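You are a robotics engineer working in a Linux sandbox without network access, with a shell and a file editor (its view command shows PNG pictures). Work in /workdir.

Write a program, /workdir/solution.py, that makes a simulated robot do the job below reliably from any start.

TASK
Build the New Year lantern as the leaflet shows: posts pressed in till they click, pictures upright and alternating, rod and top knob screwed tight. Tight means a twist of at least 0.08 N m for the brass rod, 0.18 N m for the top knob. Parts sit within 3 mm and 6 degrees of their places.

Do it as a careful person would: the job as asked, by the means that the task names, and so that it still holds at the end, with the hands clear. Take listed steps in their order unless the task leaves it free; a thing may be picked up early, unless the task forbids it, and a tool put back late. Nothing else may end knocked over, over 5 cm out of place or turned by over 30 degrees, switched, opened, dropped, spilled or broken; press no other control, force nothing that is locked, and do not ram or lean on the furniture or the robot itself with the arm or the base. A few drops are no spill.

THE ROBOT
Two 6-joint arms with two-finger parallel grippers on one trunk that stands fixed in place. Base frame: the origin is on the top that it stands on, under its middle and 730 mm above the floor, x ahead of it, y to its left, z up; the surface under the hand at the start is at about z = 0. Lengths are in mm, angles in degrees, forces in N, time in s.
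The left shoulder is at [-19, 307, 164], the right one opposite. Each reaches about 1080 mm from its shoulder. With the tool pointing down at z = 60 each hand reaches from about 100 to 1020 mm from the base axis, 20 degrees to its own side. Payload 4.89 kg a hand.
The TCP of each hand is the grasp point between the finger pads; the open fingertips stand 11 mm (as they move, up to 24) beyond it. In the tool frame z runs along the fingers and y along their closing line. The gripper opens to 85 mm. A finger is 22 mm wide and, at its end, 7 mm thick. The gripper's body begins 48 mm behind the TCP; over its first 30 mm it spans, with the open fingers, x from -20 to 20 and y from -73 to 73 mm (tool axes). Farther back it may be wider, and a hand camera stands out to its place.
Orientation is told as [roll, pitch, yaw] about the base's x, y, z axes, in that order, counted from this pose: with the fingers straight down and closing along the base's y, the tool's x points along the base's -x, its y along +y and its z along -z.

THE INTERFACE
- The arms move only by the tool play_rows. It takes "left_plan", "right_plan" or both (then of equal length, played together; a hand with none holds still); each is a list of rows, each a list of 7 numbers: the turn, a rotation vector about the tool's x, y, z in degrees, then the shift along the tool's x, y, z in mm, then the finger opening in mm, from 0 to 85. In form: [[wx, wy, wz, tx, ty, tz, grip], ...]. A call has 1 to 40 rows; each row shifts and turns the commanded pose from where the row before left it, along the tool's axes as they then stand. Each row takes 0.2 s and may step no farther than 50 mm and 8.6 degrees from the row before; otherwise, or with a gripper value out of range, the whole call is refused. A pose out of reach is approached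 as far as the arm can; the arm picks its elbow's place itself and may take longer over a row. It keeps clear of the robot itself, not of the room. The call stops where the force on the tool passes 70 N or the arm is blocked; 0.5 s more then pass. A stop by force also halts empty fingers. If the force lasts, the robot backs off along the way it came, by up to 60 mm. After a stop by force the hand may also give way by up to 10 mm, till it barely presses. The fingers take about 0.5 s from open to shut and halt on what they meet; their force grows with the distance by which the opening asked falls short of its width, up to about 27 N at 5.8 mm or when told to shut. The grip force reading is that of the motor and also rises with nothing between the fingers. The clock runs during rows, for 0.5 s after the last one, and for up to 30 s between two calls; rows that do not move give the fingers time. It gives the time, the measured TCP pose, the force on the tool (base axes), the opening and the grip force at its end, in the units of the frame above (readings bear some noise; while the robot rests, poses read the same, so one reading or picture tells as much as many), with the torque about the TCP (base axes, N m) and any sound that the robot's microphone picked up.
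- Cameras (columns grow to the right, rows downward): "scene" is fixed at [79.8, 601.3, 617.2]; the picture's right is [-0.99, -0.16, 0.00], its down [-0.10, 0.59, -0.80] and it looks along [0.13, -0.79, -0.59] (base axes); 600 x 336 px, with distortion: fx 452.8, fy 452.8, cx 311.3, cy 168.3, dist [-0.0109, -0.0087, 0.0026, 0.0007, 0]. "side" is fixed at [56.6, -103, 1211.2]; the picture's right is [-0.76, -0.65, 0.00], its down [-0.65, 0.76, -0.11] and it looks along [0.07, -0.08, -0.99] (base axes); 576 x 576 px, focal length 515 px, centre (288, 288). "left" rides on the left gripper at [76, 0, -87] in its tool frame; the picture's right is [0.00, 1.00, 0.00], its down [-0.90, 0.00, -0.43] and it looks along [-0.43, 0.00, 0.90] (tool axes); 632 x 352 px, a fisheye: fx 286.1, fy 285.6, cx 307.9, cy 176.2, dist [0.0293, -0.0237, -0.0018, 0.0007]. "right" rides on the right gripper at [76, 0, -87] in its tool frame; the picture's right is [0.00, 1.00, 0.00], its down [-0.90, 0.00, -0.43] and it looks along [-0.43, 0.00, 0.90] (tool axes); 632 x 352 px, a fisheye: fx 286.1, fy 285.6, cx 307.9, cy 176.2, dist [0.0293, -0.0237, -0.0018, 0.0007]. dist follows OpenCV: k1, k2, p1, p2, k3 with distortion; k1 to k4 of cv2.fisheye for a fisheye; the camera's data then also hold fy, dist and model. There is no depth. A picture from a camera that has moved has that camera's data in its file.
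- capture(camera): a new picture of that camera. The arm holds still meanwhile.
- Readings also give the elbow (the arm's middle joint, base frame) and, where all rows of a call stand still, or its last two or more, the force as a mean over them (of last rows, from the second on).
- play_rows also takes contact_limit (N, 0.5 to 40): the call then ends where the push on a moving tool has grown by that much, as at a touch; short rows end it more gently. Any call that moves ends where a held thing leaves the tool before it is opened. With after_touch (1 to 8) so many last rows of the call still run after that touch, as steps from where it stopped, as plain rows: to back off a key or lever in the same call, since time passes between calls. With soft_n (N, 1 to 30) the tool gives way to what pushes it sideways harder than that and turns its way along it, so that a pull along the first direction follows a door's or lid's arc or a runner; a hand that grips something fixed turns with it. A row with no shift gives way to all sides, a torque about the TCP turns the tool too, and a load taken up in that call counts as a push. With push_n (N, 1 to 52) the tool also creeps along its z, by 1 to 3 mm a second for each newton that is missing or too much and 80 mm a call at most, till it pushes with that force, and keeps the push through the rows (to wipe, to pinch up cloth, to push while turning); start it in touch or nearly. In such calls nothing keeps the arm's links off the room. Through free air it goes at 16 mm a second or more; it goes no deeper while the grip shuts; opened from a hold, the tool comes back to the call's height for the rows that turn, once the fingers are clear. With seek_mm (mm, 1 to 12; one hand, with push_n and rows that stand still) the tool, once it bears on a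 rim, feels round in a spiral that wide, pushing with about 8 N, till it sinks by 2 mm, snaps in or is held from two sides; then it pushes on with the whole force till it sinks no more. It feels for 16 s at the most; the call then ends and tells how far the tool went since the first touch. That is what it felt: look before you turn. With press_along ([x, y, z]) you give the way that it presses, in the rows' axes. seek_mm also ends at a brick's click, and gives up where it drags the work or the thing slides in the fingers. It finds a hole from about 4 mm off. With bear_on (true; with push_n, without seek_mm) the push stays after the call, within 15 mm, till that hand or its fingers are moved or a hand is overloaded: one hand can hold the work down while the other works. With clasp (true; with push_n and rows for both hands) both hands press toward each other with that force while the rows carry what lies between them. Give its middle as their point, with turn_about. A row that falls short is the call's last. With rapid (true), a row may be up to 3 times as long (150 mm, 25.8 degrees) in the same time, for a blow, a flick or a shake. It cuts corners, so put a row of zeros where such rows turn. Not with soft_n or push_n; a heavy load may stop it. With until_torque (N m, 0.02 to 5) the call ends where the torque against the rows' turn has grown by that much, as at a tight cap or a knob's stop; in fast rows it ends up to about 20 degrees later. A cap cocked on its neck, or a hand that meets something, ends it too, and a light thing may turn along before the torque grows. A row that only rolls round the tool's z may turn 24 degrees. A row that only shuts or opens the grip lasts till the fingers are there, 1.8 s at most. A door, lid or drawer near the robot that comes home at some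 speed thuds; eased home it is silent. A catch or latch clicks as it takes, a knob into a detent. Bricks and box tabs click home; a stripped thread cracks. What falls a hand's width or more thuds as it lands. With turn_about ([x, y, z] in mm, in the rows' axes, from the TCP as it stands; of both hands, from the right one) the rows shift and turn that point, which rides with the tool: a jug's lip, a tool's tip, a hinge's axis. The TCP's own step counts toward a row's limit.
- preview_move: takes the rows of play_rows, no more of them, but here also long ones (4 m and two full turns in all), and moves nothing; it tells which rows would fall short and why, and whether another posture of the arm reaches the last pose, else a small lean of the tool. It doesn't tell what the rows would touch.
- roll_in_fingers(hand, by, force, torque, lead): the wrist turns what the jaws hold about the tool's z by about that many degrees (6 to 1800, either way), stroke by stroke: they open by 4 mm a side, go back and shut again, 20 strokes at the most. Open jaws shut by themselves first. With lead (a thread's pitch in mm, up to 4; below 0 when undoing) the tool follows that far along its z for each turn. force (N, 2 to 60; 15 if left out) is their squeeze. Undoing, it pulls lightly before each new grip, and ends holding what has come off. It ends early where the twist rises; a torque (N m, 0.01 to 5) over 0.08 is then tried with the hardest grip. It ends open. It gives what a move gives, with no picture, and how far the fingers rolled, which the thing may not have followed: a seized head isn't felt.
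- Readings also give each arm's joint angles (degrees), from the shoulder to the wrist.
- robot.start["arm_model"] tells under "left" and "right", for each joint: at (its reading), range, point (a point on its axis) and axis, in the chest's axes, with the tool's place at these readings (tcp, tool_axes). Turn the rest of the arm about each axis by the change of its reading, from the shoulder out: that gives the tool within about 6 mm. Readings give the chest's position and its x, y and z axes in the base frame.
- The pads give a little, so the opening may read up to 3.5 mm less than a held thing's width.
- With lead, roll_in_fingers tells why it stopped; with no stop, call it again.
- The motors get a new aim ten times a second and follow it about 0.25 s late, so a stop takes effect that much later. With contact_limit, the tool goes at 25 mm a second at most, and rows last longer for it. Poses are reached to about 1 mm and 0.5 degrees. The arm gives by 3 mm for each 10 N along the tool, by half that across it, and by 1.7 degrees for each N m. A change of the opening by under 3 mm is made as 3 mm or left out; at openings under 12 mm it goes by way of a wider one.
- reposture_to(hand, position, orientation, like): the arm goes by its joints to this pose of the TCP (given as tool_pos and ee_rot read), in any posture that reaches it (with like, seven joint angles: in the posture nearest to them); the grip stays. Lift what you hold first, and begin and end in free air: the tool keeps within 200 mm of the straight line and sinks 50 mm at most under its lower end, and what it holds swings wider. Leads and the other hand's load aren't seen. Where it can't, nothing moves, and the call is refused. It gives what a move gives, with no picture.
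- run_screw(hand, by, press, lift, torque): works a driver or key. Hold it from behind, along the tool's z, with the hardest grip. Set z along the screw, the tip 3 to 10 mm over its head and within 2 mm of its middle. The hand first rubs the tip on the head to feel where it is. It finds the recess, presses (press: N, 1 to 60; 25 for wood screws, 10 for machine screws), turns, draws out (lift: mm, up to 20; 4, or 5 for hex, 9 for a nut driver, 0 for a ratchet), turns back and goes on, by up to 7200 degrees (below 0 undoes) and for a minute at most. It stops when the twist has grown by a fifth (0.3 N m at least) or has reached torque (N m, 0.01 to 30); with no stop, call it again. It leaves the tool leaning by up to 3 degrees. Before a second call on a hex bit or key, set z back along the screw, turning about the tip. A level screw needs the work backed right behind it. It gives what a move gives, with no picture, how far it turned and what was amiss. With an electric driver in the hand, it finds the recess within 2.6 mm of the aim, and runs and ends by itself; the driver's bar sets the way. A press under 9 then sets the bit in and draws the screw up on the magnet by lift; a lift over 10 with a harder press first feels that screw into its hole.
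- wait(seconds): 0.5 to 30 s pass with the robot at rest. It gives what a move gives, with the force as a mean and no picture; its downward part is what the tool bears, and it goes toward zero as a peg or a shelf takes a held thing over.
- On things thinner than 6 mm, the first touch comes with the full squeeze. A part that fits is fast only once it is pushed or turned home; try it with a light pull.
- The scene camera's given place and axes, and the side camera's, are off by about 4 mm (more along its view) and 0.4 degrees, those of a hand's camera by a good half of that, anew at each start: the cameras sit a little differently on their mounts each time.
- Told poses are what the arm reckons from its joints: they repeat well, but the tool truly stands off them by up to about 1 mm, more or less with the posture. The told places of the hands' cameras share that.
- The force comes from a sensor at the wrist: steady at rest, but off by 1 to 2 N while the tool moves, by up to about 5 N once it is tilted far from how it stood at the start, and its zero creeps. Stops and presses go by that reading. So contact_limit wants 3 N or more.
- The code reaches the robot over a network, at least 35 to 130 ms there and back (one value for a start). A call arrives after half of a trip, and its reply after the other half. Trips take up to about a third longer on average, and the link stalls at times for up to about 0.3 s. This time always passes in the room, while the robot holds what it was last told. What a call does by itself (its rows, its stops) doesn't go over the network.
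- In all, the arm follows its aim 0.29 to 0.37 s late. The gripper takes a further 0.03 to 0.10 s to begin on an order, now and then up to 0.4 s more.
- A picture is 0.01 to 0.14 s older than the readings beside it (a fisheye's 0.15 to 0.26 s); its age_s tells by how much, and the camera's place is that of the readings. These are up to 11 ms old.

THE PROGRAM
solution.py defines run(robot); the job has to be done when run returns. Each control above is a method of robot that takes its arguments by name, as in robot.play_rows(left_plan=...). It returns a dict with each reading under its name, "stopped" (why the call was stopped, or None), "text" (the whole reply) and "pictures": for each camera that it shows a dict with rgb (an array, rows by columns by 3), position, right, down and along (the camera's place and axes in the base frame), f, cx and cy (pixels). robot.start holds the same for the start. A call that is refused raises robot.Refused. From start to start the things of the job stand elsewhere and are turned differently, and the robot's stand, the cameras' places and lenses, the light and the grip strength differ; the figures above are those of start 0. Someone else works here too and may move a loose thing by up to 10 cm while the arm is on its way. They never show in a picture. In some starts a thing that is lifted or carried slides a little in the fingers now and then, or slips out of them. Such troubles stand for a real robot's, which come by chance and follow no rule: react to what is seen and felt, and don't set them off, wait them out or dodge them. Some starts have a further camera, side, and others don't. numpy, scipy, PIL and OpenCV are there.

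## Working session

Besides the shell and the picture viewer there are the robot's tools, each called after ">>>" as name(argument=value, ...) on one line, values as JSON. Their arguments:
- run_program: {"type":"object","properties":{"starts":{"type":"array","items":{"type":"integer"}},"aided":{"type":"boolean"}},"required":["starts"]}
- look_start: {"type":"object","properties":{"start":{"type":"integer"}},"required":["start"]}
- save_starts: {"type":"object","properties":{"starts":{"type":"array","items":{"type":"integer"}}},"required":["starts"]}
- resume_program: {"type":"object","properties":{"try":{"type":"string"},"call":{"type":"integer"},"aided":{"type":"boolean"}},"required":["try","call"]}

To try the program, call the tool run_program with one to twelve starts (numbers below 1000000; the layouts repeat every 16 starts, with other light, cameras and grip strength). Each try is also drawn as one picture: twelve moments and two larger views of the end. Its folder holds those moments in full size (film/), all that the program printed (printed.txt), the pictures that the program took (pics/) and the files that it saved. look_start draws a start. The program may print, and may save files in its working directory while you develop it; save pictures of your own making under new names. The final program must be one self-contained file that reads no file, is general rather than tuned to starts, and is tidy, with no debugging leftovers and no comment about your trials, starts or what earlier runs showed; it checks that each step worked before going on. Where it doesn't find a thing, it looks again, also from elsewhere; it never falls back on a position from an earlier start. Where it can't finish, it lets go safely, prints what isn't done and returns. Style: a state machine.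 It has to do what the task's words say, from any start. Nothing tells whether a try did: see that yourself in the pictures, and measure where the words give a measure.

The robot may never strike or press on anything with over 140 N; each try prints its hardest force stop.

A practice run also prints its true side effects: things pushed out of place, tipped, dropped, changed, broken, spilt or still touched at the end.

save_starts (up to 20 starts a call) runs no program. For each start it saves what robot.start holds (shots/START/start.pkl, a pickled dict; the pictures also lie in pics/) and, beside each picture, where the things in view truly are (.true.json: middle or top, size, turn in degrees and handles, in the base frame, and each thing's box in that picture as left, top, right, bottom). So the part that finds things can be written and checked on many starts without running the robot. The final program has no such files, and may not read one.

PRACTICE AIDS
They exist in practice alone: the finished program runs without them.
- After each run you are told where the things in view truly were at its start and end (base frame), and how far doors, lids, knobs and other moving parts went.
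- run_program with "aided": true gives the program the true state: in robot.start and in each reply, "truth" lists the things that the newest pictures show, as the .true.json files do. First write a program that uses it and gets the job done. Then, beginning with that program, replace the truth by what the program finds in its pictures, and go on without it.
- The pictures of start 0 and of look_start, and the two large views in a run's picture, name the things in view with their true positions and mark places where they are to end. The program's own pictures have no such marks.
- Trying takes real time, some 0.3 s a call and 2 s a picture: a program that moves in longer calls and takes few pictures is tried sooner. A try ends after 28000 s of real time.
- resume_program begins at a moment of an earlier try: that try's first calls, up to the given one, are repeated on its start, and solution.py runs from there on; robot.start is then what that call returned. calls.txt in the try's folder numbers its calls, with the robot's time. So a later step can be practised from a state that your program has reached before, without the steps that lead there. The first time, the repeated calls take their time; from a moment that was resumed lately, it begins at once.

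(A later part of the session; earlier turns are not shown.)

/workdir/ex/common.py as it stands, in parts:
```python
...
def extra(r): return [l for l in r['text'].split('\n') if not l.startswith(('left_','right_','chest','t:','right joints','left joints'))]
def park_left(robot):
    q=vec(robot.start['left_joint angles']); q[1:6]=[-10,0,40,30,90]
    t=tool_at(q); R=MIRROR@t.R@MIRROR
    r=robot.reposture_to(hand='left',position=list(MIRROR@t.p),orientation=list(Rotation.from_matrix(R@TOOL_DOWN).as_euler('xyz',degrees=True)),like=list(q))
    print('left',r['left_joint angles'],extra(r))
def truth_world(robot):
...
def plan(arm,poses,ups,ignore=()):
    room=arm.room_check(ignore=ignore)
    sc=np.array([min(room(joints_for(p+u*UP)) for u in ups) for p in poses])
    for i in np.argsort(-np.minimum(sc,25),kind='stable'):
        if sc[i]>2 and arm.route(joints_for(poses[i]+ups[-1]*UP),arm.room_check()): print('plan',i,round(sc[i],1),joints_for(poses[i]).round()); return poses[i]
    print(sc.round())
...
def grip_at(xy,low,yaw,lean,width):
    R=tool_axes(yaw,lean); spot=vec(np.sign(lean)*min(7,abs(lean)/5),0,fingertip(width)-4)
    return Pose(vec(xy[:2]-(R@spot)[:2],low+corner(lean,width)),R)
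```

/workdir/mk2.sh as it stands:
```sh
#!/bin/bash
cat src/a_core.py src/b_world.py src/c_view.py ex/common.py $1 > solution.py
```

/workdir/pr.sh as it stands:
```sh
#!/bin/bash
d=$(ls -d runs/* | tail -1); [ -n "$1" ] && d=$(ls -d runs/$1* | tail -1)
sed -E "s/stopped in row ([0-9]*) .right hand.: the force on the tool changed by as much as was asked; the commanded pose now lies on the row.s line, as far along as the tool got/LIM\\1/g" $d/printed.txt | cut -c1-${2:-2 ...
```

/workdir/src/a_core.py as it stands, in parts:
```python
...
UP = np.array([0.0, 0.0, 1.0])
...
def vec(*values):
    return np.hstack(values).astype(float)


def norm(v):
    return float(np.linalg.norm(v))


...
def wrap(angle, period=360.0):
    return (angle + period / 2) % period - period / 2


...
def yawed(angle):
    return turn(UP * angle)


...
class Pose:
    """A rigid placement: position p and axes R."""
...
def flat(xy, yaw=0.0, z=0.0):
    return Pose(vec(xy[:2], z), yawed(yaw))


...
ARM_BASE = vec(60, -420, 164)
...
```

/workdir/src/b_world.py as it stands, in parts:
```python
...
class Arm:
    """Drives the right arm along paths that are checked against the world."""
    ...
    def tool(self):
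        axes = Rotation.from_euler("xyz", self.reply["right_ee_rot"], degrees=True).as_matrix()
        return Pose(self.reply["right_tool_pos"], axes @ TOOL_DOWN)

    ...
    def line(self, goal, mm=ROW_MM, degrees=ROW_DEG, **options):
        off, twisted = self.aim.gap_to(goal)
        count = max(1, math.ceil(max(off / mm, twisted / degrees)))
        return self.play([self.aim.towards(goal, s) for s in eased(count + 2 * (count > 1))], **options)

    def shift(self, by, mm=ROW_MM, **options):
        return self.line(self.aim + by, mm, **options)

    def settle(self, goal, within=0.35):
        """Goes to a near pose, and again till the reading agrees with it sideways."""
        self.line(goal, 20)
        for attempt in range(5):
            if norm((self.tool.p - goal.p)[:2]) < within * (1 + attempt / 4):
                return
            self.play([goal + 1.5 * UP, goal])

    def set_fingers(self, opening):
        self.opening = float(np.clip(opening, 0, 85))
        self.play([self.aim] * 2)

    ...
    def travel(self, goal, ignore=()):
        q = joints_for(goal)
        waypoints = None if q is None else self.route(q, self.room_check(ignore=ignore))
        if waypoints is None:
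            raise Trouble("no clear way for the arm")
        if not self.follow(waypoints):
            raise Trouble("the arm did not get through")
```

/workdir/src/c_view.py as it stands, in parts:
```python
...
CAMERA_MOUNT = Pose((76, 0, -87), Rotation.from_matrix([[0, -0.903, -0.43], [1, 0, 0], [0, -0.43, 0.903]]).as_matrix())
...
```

>>> resume_program(try="017_start2", call=272, aided=true)

```text
start 2: the program crashed; ended at 880 s after 214 calls; force stops 0; side effects: none; picture: runs/020_start2/film.png
truly, at the start (base frame, mm): lantern base middle [359.0, -442.0, 19.0], turned -12.0 degrees; light ring middle [366.0, -871.0, 10.0], turned 89.0 degrees; shade tube middle [145.0, -237.0, 35.0], turned 46.0 degrees; lantern crown middle [475.0, -148.0, 5.0], turned -7.0 degrees; blossom pane middle [271.0, -91.0, 69.0], turned 3.0 degrees; blossom pane middle [273.0, -127.0, 69.0], turned 3.0 degrees; blossom pane middle [274.0, -162.0, 69.0], turned 3.0 degrees; bamboo pane middle [276.0, -198.0, 69.0], turned 3.0 degrees; bamboo pane middle [277.0, -234.0, 69.0], turned 3.0 degrees; bamboo pane middle [279.0, -270.0, 69.0], turned 3.0 degrees; lantern roof middle [415.0, -657.0, 28.0], turned -180.0 degrees; jade ring middle [159.0, -602.0, 5.0], turned -76.0 degrees; brass rod middle [243.0, -752.0, 92.0], turned 180.0 degrees; lantern post middle [222.0, -630.0, 69.0], turned 180.0 degrees; lantern post middle [222.0, -670.0, 69.0], turned 180.0 degrees; lantern post middle [221.0, -710.0, 69.0], turned 180.0 degrees
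truly, at the end (base frame, mm): lantern base middle [425.0, -412.0, 19.0], turned -6.0 degrees; light ring middle [424.0, -412.0, 36.0], turned -170.0 degrees; shade tube middle [424.0, -412.0, 71.0], turned 20.0 degrees; lantern crown middle [424.0, -412.0, 121.0], turned 114.0 degrees; blossom pane middle [406.0, -378.0, 133.0], turned 87.0 degrees; blossom pane middle [425.0, -250.0, 2.0], turned 141.0 degrees; blossom pane middle [418.0, -472.0, 77.0], turned 174.0 degrees; bamboo pane middle [276.0, -198.0, 69.0], turned 3.0 degrees; bamboo pane middle [369.0, -437.0, 77.0], turned -66.0 degrees; bamboo pane middle [473.0, -448.0, 77.0], turned 54.0 degrees; lantern roof middle [424.0, -412.0, 158.0], turned 176.0 degrees; jade ring middle [158.0, -602.0, 5.0], turned -81.0 degrees; brass rod middle [425.0, -412.0, 114.0], turned -85.0 degrees; lantern post middle [494.0, -419.0, 74.0], turned 99.0 degrees; lantern post middle [396.0, -348.0, 74.0], turned -81.0 degrees; lantern post middle [384.0, -468.0, 74.0], turned 31.0 degrees
 tool got ["stopped in row 20 (right hand): the force on the tool changed by as much as was asked; the commanded pose now lies on the row's line, as far along as the tool got"]
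[ 422.71226536 -413.25117657  195.00752582]
[('lantern base', [425.0, -412.0, 19.0], -6.0, 0, [0.0, 37.0]), ('lantern crown', [424.0, -412.0, 121.0], 114.0, 0, [116.0, 126.0]), ('lantern roof', [424.0, -412.0, 158.0], 176.0, 3, [123.0, 192.0]), ('jade ring', [159.0, -602.0, 5.0], -76.0, 0, [0.0, 10.0]), ('brass rod', [424.0, -412.0, 114.0], -85.0, 0, [26.0, 201.0])]
plan 23 26.3 [-74. -10.   0. 153. 129. 111. -56.]
grip t 859.9 p [ 162.9 -602.9   27.8] F [ 1.1 -1.  -0.2] T [ 0.1   0.12 -0.04] gap 28.8 25.1 None []
up t 863.2 p [ 163.4 -602.7  169.5] F [ 1.3 -1.1 -0.8] T [ 0.14  0.19 -0.06] gap 0.0 21.0 stopped in row 5 (right hand): the held thing left the tool; the commanded pose is now the measured one ['stopped in row 5 (right hand): the held thing left the tool; the commanded pose is now the measured one']
plan 0 58.4 [-20.  -3.   0. 110.  82.  90.  -1.]
touch t 870.5 p [ 427.2 -414.9  226.8] F [ 1.5 -0.6  0.5] T [ 0.04  0.09 -0.01] gap 0.0 21.2 stopped in row 5 (right hand): the force on the tool changed by as much as was asked; the commanded pose now lies on the row's line, as far along as the tool got ["stopped in row 5 (right hand): the force on the tool changed by as much as was asked; the commanded pose now lies on the row's line, as far along as the tool got"]
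[ 426.48599364 -414.5871091   209.57687373]
[('lantern base', [425.0, -412.0, 19.0], -6.0, 0, [0.0, 37.0]), ('lantern crown', [424.0, -412.0, 121.0], 114.0, 0, [116.0, 126.0]), ('lantern roof', [424.0, -412.0, 158.0], 176.0, 3, [123.0, 192.0]), ('jade ring', [158.0, -602.0, 5.0], -81.0, 0, [0.0, 10.0]), ('brass rod', [425.0, -412.0, 114.0], -85.0, 0, [26.0, 201.0])]
plan 0 74.4 [-112.   12.    0.  131.  143.   90. -112.]
Traceback (most recent call last):
  File "solution.py", line 726, in run
    arm.travel(g+80*UP); view(arm,name+'_over',m); arm.settle(g); view(arm,name+'_at',m); arm.set_fingers(0); say(arm,'grip'); view(arm,name+'_grip',m)
    ~~~~~~~~~~^^^^^^^^^
  File "solution.py", line 384, in travel
    raise Trouble("the arm did not get through")
<run_path>.Trouble: the arm did not get through
```

```bash
cd /workdir; ./pr.sh "" 330 | grep -v "^\[('b" | grep -v "^plan"
```

```text
base [ 4.2461e+02 -4.1191e+02 -4.0000e-01] -5.16 0.7029702970297029
grip t 592.1 p [ 420.9 -175.9   28. ] F [-0.6  0.8 -0.1] T [-0.15 -0.11  0.04] gap 34.9 26.0 None []
up t 596.0 p [ 420.7 -176.2  252.6] F [-1.1  0.6 -0.8] T [-0.11 -0.1  -0.02] gap 34.9 25.3 None []
touch t 608.8 p [ 477.5 -442.1  143.9] F [ 1.4 -1.5  1.7] T [ 0.21  0.05 -0.2 ] gap 34.9 25.8 LIM10 ["LIM10"]
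[ 477.15023246 -442.54761139  142.98849   ]
[('lantern base', [425.0, -411.0, 19.0], -6.0, 0, [0.0, 37.0]), ('lantern crown', [425.0, -411.0, 121.0], 115.0, 0, [116.0, 126.0])]
base [ 4.2271e+02 -4.1325e+02 -4.0000e-01] -4.49 0.3442622950819672
grip t 623.4 p [274.3 -90.5 142. ] F [ 0.8 -0.9 -0.4] T [ 0.1   0.11 -0.06] gap 3.8 21.8 None []
slot t 638.3 p [ 475.6 -384.5  262. ] F [-0.3 -0.5  0.7] T [ 0.11 -0.06  0.  ] gap 3.8 22.3 LIM5 ["LIM5"]
touch t 639.6 p [ 475.6 -384.4  262. ] F [-0.2 -0.5  0.7] T [ 0.11 -0.05  0.  ] gap 3.8 21.9 LIM3 ["LIM3"]
[ 475.93216361 -384.06686877  155.85453511]
grip t 654.0 p [ 275.8 -126.1  142.5] F [ 1.1 -1.   0.4] T [ 0.09  0.14 -0.07] gap 3.8 22.3 None []
slot t 666.9 p [ 370.9 -381.9  262.6] F [-2.4  0.6  0. ] T [-0.05 -0.35 -0.09] gap 3.8 22.3 LIM5 ["LIM5"]
touch t 668.2 p [ 370.9 -381.9  262.5] F [-2.7  0.1 -0.4] T [ 0.01 -0.38 -0.07] gap 3.8 22.1 LIM3 ["LIM3"]
[ 370.82796429 -381.7535466   155.85453511]
grip t 682.8 p [ 277.9 -162.1  141.9] F [ 0.9 -1.1  0.1] T [ 0.1   0.1  -0.07] gap 3.8 22.5 None []
slot t 700.1 p [ 414.9 -473.   251.4] F [-1.2  0.3  0.4] T [ 0.07 -0.13  0.04] gap 3.8 22.2 None []
touch t 705.1 p [ 413.5 -472.7  164.2] F [-1.5  0.4 -0.9] T [ 0.02 -0.27  0.02] gap 3.8 22.0 LIM21 ["LIM21"]
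[ 414.5504201  -473.39654774  155.85453511]
grip t 725.8 p [ 279.1 -198.1  142.8] F [ 1.  -1.4  0.9] T [ 0.13  0.06 -0.08] gap 3.8 22.3 None []
slot t 742.5 p [ 424.3 -352.6  251. ] F [-1.   0.   0.1] T [ 0.02 -0.13  0.03] gap 0.0 20.7 None []
touch t 747.9 p [ 424.9 -352.4  157.8] F [-1.7  0.7  0.1] T [-0.07 -0.22  0.  ] gap 0.0 21.1 LIM23 ["LIM23"]
[ 424.04786253 -352.5692388   155.85453511]
grip t 762.4 p [ 274.3 -234.2  141.9] F [-1.4 -0.6  0.4] T [ 0.02 -0.17  0.07] gap 3.8 22.5 None []
slot t 776.1 p [ 366.7 -435.8  251.8] F [ 0.1 -0.2  1.5] T [ 0.28 -0.07 -0.03] gap 3.8 22.6 None []
touch t 779.9 p [ 367.3 -435.8  192.3] F [ 0.4  1.2 -0.2] T [ 0.15 -0.09 -0.03] gap 3.8 21.6 LIM15 ["LIM15"]
[ 366.54392337 -436.25549682  155.85453511]
grip t 791.9 p [ 275.4 -270.3  142.5] F [-1.4  0.4  0.7] T [-0.01 -0.16  0.01] gap 3.8 22.2 None []
slot t 805.6 p [ 470.9 -451.2  250.4] F [-1.5  0.8 -0.6] T [-0.09 -0.22 -0.04] gap 3.8 23.0 None []
touch t 810.3 p [ 471.3 -450.9  165.5] F [-1.9  0.6 -0.9] T [-0.05 -0.25 -0.06] gap 3.8 22.1 LIM20 ["LIM20"]
[ 470.71876209 -450.39222749  155.85453511]
grip t 826.4 p [ 415.1 -656.9   69.1] F [ 0.  -0.9 -0.1] T [-0.07 -0.01 -0.01] gap 33.9 26.5 None []
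up t 830.5 p [ 415.3 -656.2  309.3] F [ 0.  -0.8 -2.9] T [ 0.11  0.   -0.01] gap 33.9 26.2 None []
touch t 842.6 p [ 423.6 -412.9  205.9] F [ 2.   0.2 -2.1] T [0.07 0.01 0.  ] gap 33.9 25.7 LIM20 ["LIM20"]
[ 422.71226536 -413.25117657  195.00752582]
[('lantern base', [425.0, -412.0, 19.0], -6.0, 0, [0.0, 37.0]), ('lantern crown', [424.0, -412.0, 121.0], 114.0, 0, [116.0, 126.0]), ('lantern roof', [424.0, -412.0, 158.0], 176.0, 3, [123.0, 192.0]), ('jade ring', [159.0, -602.0, 5.0], -76.0, 0, [0.0, 10.0]), ('brass rod', [424.0, -412.0, 114.0], -85.0, 0, [26.0, 201.0])]
grip t 859.9 p [ 162.9 -602.9   27.8] F [ 1.1 -1.  -0.2] T [ 0.1   0.12 -0.04] gap 28.8 25.1 None []
up t 863.2 p [ 163.4 -602.7  169.5] F [ 1.3 -1.1 -0.8] T [ 0.14  0.19 -0.06] gap 0.0 21.0 stopped in row 5 (right hand): the held thing left the tool; the commanded pose is now the measured one ['stopped in row 5 (right hand): the held thing left the tool; the commanded pose is now the measured one']
touch t 870.5 p [ 427.2 -414.9  226.8] F [ 1.5 -0.6  0.5] T [ 0.04  0.09 -0.01] gap 0.0 21.2 LIM5 ["LIM5"]
[ 426.48599364 -414.5871091   209.57687373]
[('lantern base', [425.0, -412.0, 19.0], -6.0, 0, [0.0, 37.0]), ('lantern crown', [424.0, -412.0, 121.0], 114.0, 0, [116.0, 126.0]), ('lantern roof', [424.0, -412.0, 158.0], 176.0, 3, [123.0, 192.0]), ('jade ring', [158.0, -602.0, 5.0], -81.0, 0, [0.0, 10.0]), ('brass rod', [425.0, -412.0, 114.0], -85.0, 0, [26.0, 201.0])]
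Traceback (most recent call last):
  File "solution.py", line 726, in run
    arm.travel(g+80*UP); view(arm,name+'_over',m); arm.settle(g); view(arm,name+'_at',m); arm.set_fingers(0); say(arm,'grip'); view(arm,name+'_grip',m)
    ~~~~~~~~~~^^^^^^^^^
  File "solution.py", line 384, in travel
    raise Trouble("the arm did not get through")
<run_path>.Trouble: the arm did not get through
runs/020_start2
486 879.5 s play_rows
```

```bash
cd /workdir; cat > ex/m8.py <<'E'
def run(robot):
    park_left(robot)
    w,T=truth_world(robot); arm=Arm(robot,w); m=CAMERA_MOUNT
    def where(name,near):
        c=[t for t in robot.capture(camera='right')['truth'] if name in t['name']]
        return min(c,key=lambda t:norm(vec(t['centre'][:2])-near[:2]))
    def cycle(name,xy,low,width,lean,yaws,key,lift):
        arm.set_fingers(width+12); w.solids.pop(key,None)
        rel=grip_at(vec(0,0),low,0,lean,width)
        g=plan(arm,[flat(xy,y)@rel for y in yaws],(0,40,80))
        arm.travel(g+80*UP); arm.settle(g); arm.set_fingers(0); t0=arm.reply['t']
        ok=arm.shift(12*UP,4) and arm.shift(lift*UP)
        a=arm.aim
        ok=ok and arm.line(Pose(a.p+vec(60,0,0),yawed(25)@a.R)) and arm.line(a) and arm.line(g+30*UP) and arm.line(g+0.5*UP,5)
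        print('RES',name,lean,low,'ok' if ok else 'LOST',round(arm.reply['t']-t0,1),round(arm.tool.p[2]-g.p[2]),arm.gap,extra(arm.reply))
        arm.set_fingers(width+12); arm.line(g+80*UP if ok else arm.aim+20*UP); t=where(name,vec(xy)); print('   ',t['centre'],t['yaw'],t['tilt'])
        return ok,t
    xy=vec(T['jade ring']['centre'][:2])
    for lean in (0,-25)*5:
        if lean==0 and norm(xy-ARM_BASE[:2])<285: lean=-15
        ok,t=cycle('jade',xy,1,30,lean,range(0,360,15),'jade ring',150); xy=vec(t['centre'][:2])
        if norm(xy-vec(T['jade ring']['centre'][:2]))>60: break
    P=[(f'pane{i}',t) for i,t in enumerate(robot.start['truth']) if 'pane' in t['name']]
    key,t=P.pop(0)
    for lean,depth in ((0,13),(-20,17),(20,17))*5:
        ok,t2=cycle('pane',vec(t['centre'][:2]),132-depth,4,lean,(t['yaw'],t['yaw']+180),key,140)
        if not ok or t2['tilt']>2 or t2['centre'][2]>70:
            if not P: break
            key,t=P.pop(0)
E
./mk2.sh ex/m8.py
```

```text
(no output)
```

>>> run_program(starts=[2,3], aided=true)

```text
start 2: the program crashed; ended at 122 s after 69 calls; force stops 0; side effects: none; picture: runs/021_start2/film.png
truly, at the start (base frame, mm): lantern base middle [359.0, -442.0, 19.0], turned -12.0 degrees; light ring middle [366.0, -871.0, 10.0], turned 89.0 degrees; shade tube middle [145.0, -237.0, 35.0], turned 46.0 degrees; lantern crown middle [475.0, -148.0, 5.0], turned -7.0 degrees; blossom pane middle [271.0, -91.0, 69.0], turned 3.0 degrees; blossom pane middle [273.0, -127.0, 69.0], turned 3.0 degrees; blossom pane middle [274.0, -162.0, 69.0], turned 3.0 degrees; bamboo pane middle [276.0, -198.0, 69.0], turned 3.0 degrees; bamboo pane middle [277.0, -234.0, 69.0], turned 3.0 degrees; bamboo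 pane middle [279.0, -270.0, 69.0], turned 3.0 degrees; lantern roof middle [415.0, -657.0, 28.0], turned -180.0 degrees; jade ring middle [159.0, -602.0, 5.0], turned -76.0 degrees; brass rod middle [243.0, -752.0, 92.0], turned 180.0 degrees; lantern post middle [222.0, -630.0, 69.0], turned 180.0 degrees; lantern post middle [222.0, -670.0, 69.0], turned 180.0 degrees; lantern post middle [221.0, -710.0, 69.0], turned 180.0 degrees
truly, at the end (base frame, mm): lantern base middle [359.0, -442.0, 19.0], turned -12.0 degrees; light ring middle [366.0, -871.0, 10.0], turned 89.0 degrees; shade tube middle [145.0, -237.0, 35.0], turned 46.0 degrees; lantern crown middle [475.0, -148.0, 5.0], turned -7.0 degrees; blossom pane middle [271.0, -91.0, 69.0], turned 3.0 degrees; blossom pane middle [273.0, -127.0, 69.0], turned 3.0 degrees; blossom pane middle [274.0, -162.0, 69.0], turned 3.0 degrees; bamboo pane middle [276.0, -198.0, 69.0], turned 3.0 degrees; bamboo pane middle [277.0, -234.0, 69.0], turned 3.0 degrees; bamboo pane middle [279.0, -270.0, 69.0], turned 3.0 degrees; lantern roof middle [415.0, -657.0, 28.0], turned -180.0 degrees; jade ring middle [159.0, -600.0, 5.0], turned -76.0 degrees; brass rod middle [243.0, -752.0, 92.0], turned 180.0 degrees; lantern post middle [222.0, -630.0, 69.0], turned 180.0 degrees; lantern post middle [222.0, -670.0, 69.0], turned 180.0 degrees; lantern post middle [221.0, -710.0, 69.0], turned 180.0 degrees
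left [38.2, -10.1, 0.0, 40.2, 30.2, 90.0, 38.2] []
plan 19 2.1 [-94. -18.   0. 154. 122.  95. -19.]
RES jade -15 1 ok 11.6 0 30.1 []
    [159.0, -601.0, 5.0] -76.0 0
plan 16 3.0 [-109.  -16.    0.  153.  112.   86.   10.]
RES jade -25 1 ok 11.4 0 30.1 []
    [159.0, -601.0, 5.0] -76.0 0
plan 19 3.1 [-94. -19.   0. 154. 122.  95. -19.]
RES jade -15 1 ok 11.4 0 30.1 []
    [159.0, -601.0, 5.0] -76.0 0
plan 16 3.0 [-109.  -16.    0.  153.  112.   86.   10.]
RES jade -25 1 ok 11.5 1 30.1 []
    [159.0, -600.0, 5.0] -76.0 0
plan 19 4.0 [-94. -19.   0. 155. 122.  95. -19.]
RES jade -15 1 ok 11.5 1 30.1 []
    [159.0, -600.0, 5.0] -76.0 0
[-inf -inf -inf -inf -inf -inf -inf -inf -inf -inf -inf -inf -inf -inf
 -inf -10.   2.  -0. -15.  -6.  -8. -22. -29. -27.]
Traceback (most recent call last):
  File "solution.py", line 707, in run
    ok,t=cycle('jade',xy,1,30,lean,range(0,360,15),'jade ring',150); xy=vec(t['centre'][:2])
         ~~~~~^^^^^^^^^^^^^^^^^^^^^^^^^^^^^^^^^^^^^^^^^^^^^^^^^^^^^
  File "solution.py", line 697, in cycle
    arm.travel(g+80*UP); arm.settle(g); arm.set_fingers(0); t0=arm.reply['t']
               ~^~~~~~
TypeError: unsupported operand type(s) for +: 'NoneType' and 'float'

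start 3: the program crashed; ended at 28 s after 18 calls; force stops 0; side effects: none; picture: runs/021_start3/film.png
truly, at the start (base frame, mm): lantern base middle [264.0, -413.0, 19.0], turned -171.0 degrees; light ring middle [339.0, -870.0, 10.0], turned -13.0 degrees; shade tube middle [49.0, -107.0, 35.0], turned -117.0 degrees; lantern crown middle [433.0, -149.0, 5.0], turned -24.0 degrees; blossom pane middle [189.0, -69.0, 69.0], turned 12.0 degrees; blossom pane middle [196.0, -104.0, 69.0], turned 12.0 degrees; blossom pane middle [204.0, -139.0, 69.0], turned 12.0 degrees; bamboo pane middle [212.0, -174.0, 69.0], turned 12.0 degrees; bamboo pane middle [219.0, -210.0, 69.0], turned 12.0 degrees; bamboo pane middle [227.0, -245.0, 69.0], turned 12.0 degrees; lantern roof middle [427.0, -689.0, 28.0], turned -89.0 degrees; jade ring middle [200.0, -860.0, 5.0], turned 71.0 degrees; brass rod middle [195.0, -745.0, 92.0], turned 157.0 degrees; lantern post middle [224.0, -624.0, 69.0], turned 157.0 degrees; lantern post middle [208.0, -661.0, 69.0], turned 157.0 degrees; lantern post middle [192.0, -698.0, 69.0], turned 157.0 degrees
truly, at the end (base frame, mm): lantern base middle [264.0, -413.0, 19.0], turned -171.0 degrees; light ring middle [339.0, -870.0, 10.0], turned -13.0 degrees; shade tube middle [49.0, -107.0, 35.0], turned -117.0 degrees; lantern crown middle [433.0, -149.0, 5.0], turned -24.0 degrees; blossom pane middle [189.0, -69.0, 69.0], turned 12.0 degrees; blossom pane middle [196.0, -104.0, 69.0], turned 12.0 degrees; blossom pane middle [204.0, -139.0, 69.0], turned 12.0 degrees; bamboo pane middle [212.0, -174.0, 69.0], turned 12.0 degrees; bamboo pane middle [219.0, -210.0, 69.0], turned 12.0 degrees; bamboo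 pane middle [227.0, -245.0, 69.0], turned 12.0 degrees; lantern roof middle [427.0, -689.0, 28.0], turned -89.0 degrees; jade ring middle [131.0, -888.0, 5.0], turned 65.0 degrees; brass rod middle [195.0, -745.0, 92.0], turned 157.0 degrees; lantern post middle [224.0, -624.0, 69.0], turned 157.0 degrees; lantern post middle [208.0, -661.0, 69.0], turned 157.0 degrees; lantern post middle [192.0, -698.0, 69.0], turned 157.0 degrees
left [34.5, -10.2, 0.0, 40.2, 30.2, 90.0, 34.5] []
plan 0 25.6 [-89.  14.   0. 128. 142.  90. -89.]
RES jade 0 1 ok 11.3 0 0.0 []
    [131.0, -888.0, 5.0] 65.0 0
[14. 14.]
Traceback (most recent call last):
  File "solution.py", line 712, in run
    ok,t2=cycle('pane',vec(t['centre'][:2]),132-depth,4,lean,(t['yaw'],t['yaw']+180),key,140)
          ~~~~~^^^^^^^^^^^^^^^^^^^^^^^^^^^^^^^^^^^^^^^^^^^^^^^^^^^^^^^^^^^^^^^^^^^^^^^^^^^^^^
  File "solution.py", line 697, in cycle
    arm.travel(g+80*UP); arm.settle(g); arm.set_fingers(0); t0=arm.reply['t']
               ~^~~~~~
TypeError: unsupported operand type(s) for +: 'NoneType' and 'float'
```

```bash
cd /workdir; for d in runs/021*; do echo $d; grep -A1 RES $d/printed.txt | grep -v '^--' | paste - - | cut -c1-150; tail -3 $d/printed.txt | cut -c1-150; done
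```

```text
runs/021_start2
RES jade -15 1 ok 11.6 0 30.1 []	    [159.0, -601.0, 5.0] -76.0 0
RES jade -25 1 ok 11.4 0 30.1 []	    [159.0, -601.0, 5.0] -76.0 0
RES jade -15 1 ok 11.4 0 30.1 []	    [159.0, -601.0, 5.0] -76.0 0
RES jade -25 1 ok 11.5 1 30.1 []	    [159.0, -600.0, 5.0] -76.0 0
RES jade -15 1 ok 11.5 1 30.1 []	    [159.0, -600.0, 5.0] -76.0 0
    arm.travel(g+80*UP); arm.settle(g); arm.set_fingers(0); t0=arm.reply['t']
               ~^~~~~~
TypeError: unsupported operand type(s) for +: 'NoneType' and 'float'
runs/021_start3
RES jade 0 1 ok 11.3 0 0.0 []	    [131.0, -888.0, 5.0] 65.0 0
    arm.travel(g+80*UP); arm.settle(g); arm.set_fingers(0); t0=arm.reply['t']
               ~^~~~~~
TypeError: unsupported operand type(s) for +: 'NoneType' and 'float'
```

```bash
cd /workdir; cat > ex/m8.py <<'E'
def run(robot):
    park_left(robot)
    w,T=truth_world(robot); arm=Arm(robot,w)
    def where(name,near):
        c=[t for t in robot.capture(camera='right')['truth'] if name in t['name']]
        return min(c,key=lambda t:norm(vec(t['centre'][:2])-near[:2]))
    P=[(f'pane{i}',t) for i,t in enumerate(robot.start['truth']) if 'pane' in t['name']]
    key,t=P.pop(0); w.solids.pop(key)
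    for n,(lean,depth) in enumerate(((0,13),(-20,17),(20,17),(0,25))*6):
        arm.set_fingers(16); rel=grip_at(vec(0,0),132-depth,0,lean,4)
        for k in range(2):
            g=flat(t['centre'],wrap(t['yaw'],180))@rel
            arm.travel(g+60*UP); t=where('pane',vec(t['centre']))
        g=flat(t['centre'],wrap(t['yaw'],180))@rel
        arm.settle(g); arm.set_fingers(0); t0=arm.reply['t']; a=g+150*UP
        ok=arm.shift(12*UP,4) and arm.line(a) and arm.line(Pose(a.p+vec(150,-100,0),yawed(70)@a.R)) and arm.line(a)
        up=where('pane',vec(t['centre'])) if 0 else max([x for x in robot.capture(camera='right')['truth'] if 'pane' in x['name']],key=lambda x:x['centre'][2])
        print('RES',lean,depth,'ok' if ok else 'LOST',round(arm.reply['t']-t0,1),arm.gap,(vec(up['centre'])-t['centre']-(arm.tool.p-g.p)).round(),up['tilt'],arm.reply['stopped'])
        if ok: ok=arm.line(g+30*UP) and arm.line(g+0.5*UP,5,contact_limit=4)
        arm.set_fingers(16); arm.shift(60*UP); t2=where('pane',vec(t['centre']))
        if t2['tilt']>2 or t2['centre'][2]>70 or norm(vec(t2['centre'])-t['centre'])>8:
            print('next pane',t2['centre'])
            if not P: break
            key,t=P.pop(0); w.solids.pop(key)
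E
./mk2.sh ex/m8.py
```

```text
(no output)
```

>>> run_program(starts=[2,18,34,50], aided=true)

```text
start 2: the program ran to its end; ended at 563 s after 419 calls; force stops 0; side effects: none; picture: runs/022_start2/film.png
truly, at the start (base frame, mm): lantern base middle [359.0, -442.0, 19.0], turned -12.0 degrees; light ring middle [366.0, -871.0, 10.0], turned 89.0 degrees; shade tube middle [145.0, -237.0, 35.0], turned 46.0 degrees; lantern crown middle [475.0, -148.0, 5.0], turned -7.0 degrees; blossom pane middle [271.0, -91.0, 69.0], turned 3.0 degrees; blossom pane middle [273.0, -127.0, 69.0], turned 3.0 degrees; blossom pane middle [274.0, -162.0, 69.0], turned 3.0 degrees; bamboo pane middle [276.0, -198.0, 69.0], turned 3.0 degrees; bamboo pane middle [277.0, -234.0, 69.0], turned 3.0 degrees; bamboo pane middle [279.0, -270.0, 69.0], turned 3.0 degrees; lantern roof middle [415.0, -657.0, 28.0], turned -180.0 degrees; jade ring middle [159.0, -602.0, 5.0], turned -76.0 degrees; brass rod middle [243.0, -752.0, 92.0], turned 180.0 degrees; lantern post middle [222.0, -630.0, 69.0], turned 180.0 degrees; lantern post middle [222.0, -670.0, 69.0], turned 180.0 degrees; lantern post middle [221.0, -710.0, 69.0], turned 180.0 degrees
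truly, at the end (base frame, mm): lantern base middle [359.0, -442.0, 19.0], turned -12.0 degrees; light ring middle [366.0, -871.0, 10.0], turned 89.0 degrees; shade tube middle [145.0, -237.0, 35.0], turned 46.0 degrees; lantern crown middle [475.0, -148.0, 5.0], turned -7.0 degrees; blossom pane middle [269.0, -15.0, 17.0], turned 3.0 degrees; blossom pane middle [270.0, 1.0, 17.0], turned 2.0 degrees; blossom pane middle [274.0, -160.0, 69.0], turned 3.0 degrees; bamboo pane middle [278.0, -196.0, 69.0], turned 3.0 degrees; bamboo pane middle [275.0, -232.0, 69.0], turned 3.0 degrees; bamboo pane middle [283.0, -338.0, 30.0], turned 2.0 degrees; lantern roof middle [415.0, -657.0, 28.0], turned -180.0 degrees; jade ring middle [159.0, -602.0, 5.0], turned -76.0 degrees; brass rod middle [243.0, -752.0, 92.0], turned 180.0 degrees; lantern post middle [222.0, -630.0, 69.0], turned 180.0 degrees; lantern post middle [222.0, -670.0, 69.0], turned 180.0 degrees; lantern post middle [221.0, -710.0, 69.0], turned 180.0 degrees
left [38.0, -10.2, 0.0, 40.2, 30.3, 90.0, 38.0] []
RES 0 13 ok 9.4 3.8 [ 1.  0. -1.] 0 None
RES -20 17 ok 9.3 3.8 [1. 0. 1.] 0 None
RES 20 17 LOST 3.3 0.0 [   1.    1. -138.] 0 stopped in row 6 (right hand): the held thing left the tool; the commanded pose is now the measured one
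RES 0 25 ok 9.4 3.8 [ 0.  0. -0.] 0 None
RES 0 13 ok 9.4 3.8 [0. 0. 0.] 0 None
RES -20 17 ok 9.5 3.8 [ 1. -0.  0.] 0 None
next pane [273.0, -127.0, 69.0]
RES 20 17 ok 9.4 3.8 [-0. -0. -0.] 0 None
RES 0 25 ok 9.5 3.8 [ 0. -0.  0.] 0 None
RES 0 13 ok 9.4 3.8 [ 1.  0. -6.] 0 None
RES -20 17 ok 9.4 3.8 [-0. -0.  0.] 1 None
RES 20 17 ok 9.4 3.8 [0. 0. 1.] 0 None
RES 0 25 ok 9.4 3.8 [0. 0. 0.] 0 None
RES 0 13 ok 9.4 3.8 [-1. -0.  0.] 0 None
next pane [274.0, -163.0, 69.0]
RES -20 17 ok 9.4 3.8 [-1.  0. -0.] 0 None
next pane [274.0, -160.0, 69.0]
RES 20 17 ok 9.4 3.8 [ 0.  0. -0.] 0 None
RES 0 25 ok 9.4 3.8 [-0.  0.  0.] 0 None
RES 0 13 ok 9.6 3.8 [0. 0. 0.] 0 None
next pane [278.0, -196.0, 69.0]
RES -20 17 ok 9.4 3.8 [-0. -0. -0.] 0 None
RES 20 17 ok 9.4 3.8 [-0.  1. -0.] 0 None
RES 0 25 ok 9.4 3.8 [ 0.  0. -0.] 0 None
RES 0 13 LOST 9.4 0.0 [  -4.   73. -150.] 3 stopped in row 11 (right hand): the held thing left the tool; the commanded pose is now the measured one
next pane [275.0, -232.0, 69.0]
RES -20 17 ok 9.4 3.8 [ 1. -0. -1.] 0 None
RES 20 17 ok 9.4 3.8 [ 0.  0. -1.] 0 None
next pane [275.0, -232.0, 69.0]

start 18: the program ran to its end; ended at 330 s after 250 calls; force stops 3, the hardest at 106 N; side effects: none; picture: runs/022_start18/film.png
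truly, at the start (base frame, mm): lantern base middle [359.0, -442.0, 19.0], turned -12.0 degrees; light ring middle [366.0, -871.0, 10.0], turned 89.0 degrees; shade tube middle [145.0, -237.0, 35.0], turned 46.0 degrees; lantern crown middle [475.0, -148.0, 5.0], turned -7.0 degrees; blossom pane middle [271.0, -91.0, 69.0], turned 3.0 degrees; blossom pane middle [273.0, -127.0, 69.0], turned 3.0 degrees; blossom pane middle [274.0, -162.0, 69.0], turned 3.0 degrees; bamboo pane middle [276.0, -198.0, 69.0], turned 3.0 degrees; bamboo pane middle [277.0, -234.0, 69.0], turned 3.0 degrees; bamboo pane middle [279.0, -270.0, 69.0], turned 3.0 degrees; lantern roof middle [415.0, -657.0, 28.0], turned -180.0 degrees; jade ring middle [159.0, -602.0, 5.0], turned -76.0 degrees; brass rod middle [243.0, -752.0, 92.0], turned 180.0 degrees; lantern post middle [222.0, -630.0, 69.0], turned 180.0 degrees; lantern post middle [222.0, -670.0, 69.0], turned 180.0 degrees; lantern post middle [221.0, -710.0, 69.0], turned 180.0 degrees
truly, at the end (base frame, mm): lantern base middle [359.0, -442.0, 19.0], turned -12.0 degrees; light ring middle [366.0, -871.0, 10.0], turned 89.0 degrees; shade tube middle [145.0, -237.0, 35.0], turned 46.0 degrees; lantern crown middle [475.0, -148.0, 5.0], turned -7.0 degrees; blossom pane middle [275.0, -107.0, 69.0], turned 3.0 degrees; blossom pane middle [274.0, -143.0, 83.0], turned 3.0 degrees; blossom pane middle [280.0, -184.0, 69.0], turned 3.0 degrees; bamboo pane middle [280.0, -218.0, 69.0], turned 3.0 degrees; bamboo pane middle [276.0, -279.0, 91.0], turned 3.0 degrees; bamboo pane middle [281.0, -292.0, 69.0], turned 3.0 degrees; lantern roof middle [415.0, -657.0, 28.0], turned -180.0 degrees; jade ring middle [159.0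, -602.0, 5.0], turned -76.0 degrees; brass rod middle [243.0, -752.0, 92.0], turned 180.0 degrees; lantern post middle [222.0, -630.0, 69.0], turned 180.0 degrees; lantern post middle [222.0, -670.0, 69.0], turned 180.0 degrees; lantern post middle [221.0, -710.0, 69.0], turned 180.0 degrees
left [35.4, -10.1, 0.0, 40.0, 30.1, 90.0, 35.4] ['head pan, tilt: [-50.4, 56.9]']
RES 0 13 ok 9.5 4.0 [ 0.  0. -0.] 0 None
RES -20 17 ok 9.4 4.0 [-1.  0.  0.] 0 None
next pane [273.0, -93.0, 69.0]
RES 20 17 ok 9.5 4.0 [-1. -0. -0.] 0 None
RES 0 25 ok 9.4 4.0 [-1.  0.  0.] 0 None
RES 0 13 ok 9.4 4.0 [-1. -0.  0.] 0 None
next pane [272.0, -144.0, 85.0]
RES -20 17 LOST 1.6 8.0 [-1.  2. 14.] 1 stopped in row 4 (right hand): the held thing left the tool; the commanded pose is now the measured one
next pane [278.0, -170.0, 69.0]
RES 20 17 ok 9.4 4.0 [-0.  0.  0.] 0 None
RES 0 25 ok 9.7 4.0 [0. 0. 0.] 0 None
RES 0 13 ok 9.4 4.0 [1. 0. 1.] 0 None
RES -20 17 ok 9.5 4.0 [-0. -1. -1.] 0 None
RES 20 17 ok 9.5 4.0 [ 1. -0. -0.] 0 None
RES 0 25 ok 9.4 4.0 [-1.  0. -0.] 0 None
next pane [279.0, -208.0, 69.0]
RES 0 13 ok 9.5 4.0 [-1.  1. -0.] 1 None
next pane [279.0, -265.0, 90.0]
RES -20 17 LOST 1.7 0.0 [ -2.   8. -33.] 15 None
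next pane [276.0, -279.0, 91.0]

start 34: the program ran to its end; ended at 301 s after 224 calls; force stops 0; side effects: none; picture: runs/022_start34/film.png
truly, at the start (base frame, mm): lantern base middle [359.0, -442.0, 19.0], turned -12.0 degrees; light ring middle [366.0, -871.0, 10.0], turned 89.0 degrees; shade tube middle [145.0, -237.0, 35.0], turned 46.0 degrees; lantern crown middle [475.0, -148.0, 5.0], turned -8.0 degrees; blossom pane middle [271.0, -91.0, 69.0], turned 2.0 degrees; blossom pane middle [273.0, -127.0, 69.0], turned 2.0 degrees; blossom pane middle [274.0, -163.0, 69.0], turned 2.0 degrees; bamboo pane middle [276.0, -199.0, 69.0], turned 2.0 degrees; bamboo pane middle [277.0, -235.0, 69.0], turned 2.0 degrees; bamboo pane middle [279.0, -271.0, 69.0], turned 2.0 degrees; lantern roof middle [415.0, -657.0, 28.0], turned -180.0 degrees; jade ring middle [158.0, -602.0, 5.0], turned -76.0 degrees; brass rod middle [243.0, -752.0, 92.0], turned 180.0 degrees; lantern post middle [221.0, -630.0, 69.0], turned 180.0 degrees; lantern post middle [221.0, -670.0, 69.0], turned 180.0 degrees; lantern post middle [221.0, -710.0, 69.0], turned 180.0 degrees
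truly, at the end (base frame, mm): lantern base middle [359.0, -442.0, 19.0], turned -12.0 degrees; light ring middle [366.0, -871.0, 10.0], turned 89.0 degrees; shade tube middle [145.0, -237.0, 35.0], turned 46.0 degrees; lantern crown middle [475.0, -148.0, 5.0], turned -8.0 degrees; blossom pane middle [271.0, -93.0, 69.0], turned 2.0 degrees; blossom pane middle [274.0, -129.0, 69.0], turned 2.0 degrees; blossom pane middle [283.0, -164.0, 83.0], turned 2.0 degrees; bamboo pane middle [277.0, -204.0, 69.0], turned 2.0 degrees; bamboo pane middle [280.0, -237.0, 69.0], turned 2.0 degrees; bamboo pane middle [278.0, -277.0, 69.0], turned 2.0 degrees; lantern roof middle [415.0, -657.0, 28.0], turned -180.0 degrees; jade ring middle [158.0, -602.0, 5.0], turned -76.0 degrees; brass rod middle [243.0, -752.0, 92.0], turned 180.0 degrees; lantern post middle [221.0, -630.0, 69.0], turned 180.0 degrees; lantern post middle [221.0, -670.0, 69.0], turned 180.0 degrees; lantern post middle [221.0, -710.0, 69.0], turned 180.0 degrees
left [35.4, -10.1, 0.0, 40.1, 30.1, 90.0, 35.4] []
RES 0 13 ok 9.5 4.0 [-1.  0. -0.] 0 None
next pane [270.0, -93.0, 69.0]
RES -20 17 ok 9.5 4.0 [-0.  0. -6.] 1 None
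RES 20 17 ok 9.5 4.0 [-0.  0.  1.] 0 None
RES 0 25 ok 9.6 4.0 [-1. -0.  0.] 0 None
next pane [274.0, -124.0, 69.0]
RES 0 13 ok 9.6 4.0 [ 1. -0.  0.] 0 None
RES -20 17 ok 9.5 4.0 [ 0.  0. -0.] 0 None
next pane [276.0, -181.0, 85.0]
RES 20 17 LOST 1.2 11.2 [ 2.  7. 15.] 6 stopped in row 4 (right hand): the held thing left the tool; the commanded pose is now the measured one
RES 0 25 ok 9.5 4.0 [ 1.  0. -0.] 0 None
next pane [277.0, -206.0, 69.0]
RES 0 13 LOST 3.2 0.0 [   6.   76. -106.] 34 stopped in row 5 (right hand): the held thing left the tool; the commanded pose is now the measured one
RES -20 17 ok 9.5 4.0 [ 0. -0. -0.] 0 None
RES 20 17 ok 9.5 4.0 [-1.  0. -0.] 0 None
next pane [280.0, -243.0, 69.0]
RES 0 25 ok 9.5 4.0 [ 0. -0.  0.] 0 None
RES 0 13 ok 9.6 4.0 [ 0. -1. -0.] 0 None
next pane [278.0, -277.0, 69.0]

start 50: the program ran to its end; ended at 459 s after 326 calls; force stops 0; side effects: none; picture: runs/022_start50/film.png
truly, at the start (base frame, mm): lantern base middle [359.0, -442.0, 19.0], turned -12.0 degrees; light ring middle [366.0, -871.0, 10.0], turned 89.0 degrees; shade tube middle [145.0, -237.0, 35.0], turned 46.0 degrees; lantern crown middle [475.0, -148.0, 5.0], turned -8.0 degrees; blossom pane middle [271.0, -91.0, 69.0], turned 2.0 degrees; blossom pane middle [273.0, -127.0, 69.0], turned 2.0 degrees; blossom pane middle [274.0, -163.0, 69.0], turned 2.0 degrees; bamboo pane middle [276.0, -199.0, 69.0], turned 2.0 degrees; bamboo pane middle [277.0, -235.0, 69.0], turned 2.0 degrees; bamboo pane middle [279.0, -271.0, 69.0], turned 2.0 degrees; lantern roof middle [415.0, -657.0, 28.0], turned -180.0 degrees; jade ring middle [158.0, -602.0, 5.0], turned -76.0 degrees; brass rod middle [243.0, -752.0, 92.0],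 turned 180.0 degrees; lantern post middle [221.0, -630.0, 69.0], turned 180.0 degrees; lantern post middle [221.0, -670.0, 69.0], turned 180.0 degrees; lantern post middle [221.0, -710.0, 69.0], turned 180.0 degrees
truly, at the end (base frame, mm): lantern base middle [359.0, -442.0, 19.0], turned -12.0 degrees; light ring middle [366.0, -871.0, 10.0], turned 89.0 degrees; shade tube middle [145.0, -237.0, 35.0], turned 46.0 degrees; lantern crown middle [475.0, -148.0, 5.0], turned -8.0 degrees; blossom pane middle [269.0, -1.0, 2.0], turned 5.0 degrees; blossom pane middle [275.0, -132.0, 69.0], turned 2.0 degrees; blossom pane middle [274.0, -167.0, 83.0], turned 2.0 degrees; bamboo pane middle [275.0, -205.0, 69.0], turned 2.0 degrees; bamboo pane middle [274.0, -244.0, 69.0], turned 2.0 degrees; bamboo pane middle [279.0, -280.0, 69.0], turned 2.0 degrees; lantern roof middle [415.0, -657.0, 28.0], turned -180.0 degrees; jade ring middle [158.0, -602.0, 5.0], turned -76.0 degrees; brass rod middle [243.0, -752.0, 92.0], turned 180.0 degrees; lantern post middle [221.0, -630.0, 69.0], turned 180.0 degrees; lantern post middle [221.0, -670.0, 69.0], turned 180.0 degrees; lantern post middle [221.0, -710.0, 69.0], turned 180.0 degrees
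left [42.6, -10.3, 0.0, 40.3, 30.4, 90.0, 42.6] []
RES 0 13 ok 9.8 4.0 [-1.  1.  1.] 0 None
RES -20 17 ok 9.7 4.0 [-0. -0.  0.] 0 None
next pane [273.0, -127.0, 69.0]
RES 20 17 ok 9.7 4.0 [  1.   0. -12.] 1 None
RES 0 25 ok 9.7 4.0 [ 1.  1. -0.] 0 None
next pane [275.0, -129.0, 69.0]
RES 0 13 ok 9.7 4.0 [0. 1. 0.] 0 None
RES -20 17 LOST 3.3 0.0 [  -0.   35. -113.] 3 stopped in row 5 (right hand): the held thing left the tool; the commanded pose is now the measured one
RES 20 17 ok 9.7 4.0 [ -1.   1. -15.] 2 None
RES 0 25 ok 9.7 4.0 [-1.  1.  0.] 0 None
RES 0 13 ok 9.9 4.0 [ 0.  1. -0.] 0 None
RES -20 17 ok 9.7 4.0 [-0.  0.  1.] 0 None
RES 20 17 ok 9.7 4.0 [ 0.  1. -0.] 0 None
next pane [274.0, -181.0, 85.0]
RES 0 25 LOST 1.7 7.6 [-2.  1. 13.] 1 stopped in row 4 (right hand): the held thing left the tool; the commanded pose is now the measured one
next pane [275.0, -204.0, 69.0]
RES 0 13 ok 9.7 4.0 [ 0.  0. -0.] 0 None
RES -20 17 ok 9.7 4.0 [ 1.  1. -3.] 0 None
RES 20 17 ok 9.7 4.0 [-1.  1. -0.] 0 None
RES 0 25 ok 9.9 4.0 [ 0.  1. -1.] 0 None
next pane [274.0, -245.0, 69.0]
RES 0 13 ok 9.7 4.0 [1. 0. 0.] 0 None
RES -20 17 ok 9.7 4.0 [0. 0. 0.] 0 None
RES 20 17 ok 9.7 4.0 [-0.  1. -4.] 1 None
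next pane [279.0, -280.0, 69.0]
```

```bash
cd /workdir; for d in runs/022*; do echo $d $(grep -c RES $d/printed.txt); grep -v "ok.*\[ *-\?[01]\. *-\?[01]\. *-\?[01]\.\] [01] " $d/printed.txt | cut -c1-110 | tail -8; done
```

```text
runs/022_start18 14
next pane [273.0, -93.0, 69.0]
next pane [272.0, -144.0, 85.0]
RES -20 17 LOST 1.6 8.0 [-1.  2. 14.] 1 stopped in row 4 (right hand): the held thing left the tool; the comma
next pane [278.0, -170.0, 69.0]
next pane [279.0, -208.0, 69.0]
next pane [279.0, -265.0, 90.0]
RES -20 17 LOST 1.7 0.0 [ -2.   8. -33.] 15 None
next pane [276.0, -279.0, 91.0]
runs/022_start2 23
next pane [273.0, -127.0, 69.0]
RES 0 13 ok 9.4 3.8 [ 1.  0. -6.] 0 None
next pane [274.0, -163.0, 69.0]
next pane [274.0, -160.0, 69.0]
next pane [278.0, -196.0, 69.0]
RES 0 13 LOST 9.4 0.0 [  -4.   73. -150.] 3 stopped in row 11 (right hand): the held thing left the tool; the 
next pane [275.0, -232.0, 69.0]
next pane [275.0, -232.0, 69.0]
runs/022_start34 13
RES -20 17 ok 9.5 4.0 [-0.  0. -6.] 1 None
next pane [274.0, -124.0, 69.0]
next pane [276.0, -181.0, 85.0]
RES 20 17 LOST 1.2 11.2 [ 2.  7. 15.] 6 stopped in row 4 (right hand): the held thing left the tool; the comma
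next pane [277.0, -206.0, 69.0]
RES 0 13 LOST 3.2 0.0 [   6.   76. -106.] 34 stopped in row 5 (right hand): the held thing left the tool; the 
next pane [280.0, -243.0, 69.0]
next pane [278.0, -277.0, 69.0]
runs/022_start50 19
RES 20 17 ok 9.7 4.0 [ -1.   1. -15.] 2 None
next pane [274.0, -181.0, 85.0]
RES 0 25 LOST 1.7 7.6 [-2.  1. 13.] 1 stopped in row 4 (right hand): the held thing left the tool; the command
next pane [275.0, -204.0, 69.0]
RES -20 17 ok 9.7 4.0 [ 1.  1. -3.] 0 None
next pane [274.0, -245.0, 69.0]
RES 20 17 ok 9.7 4.0 [-0.  1. -4.] 1 None
next pane [279.0, -280.0, 69.0]
```

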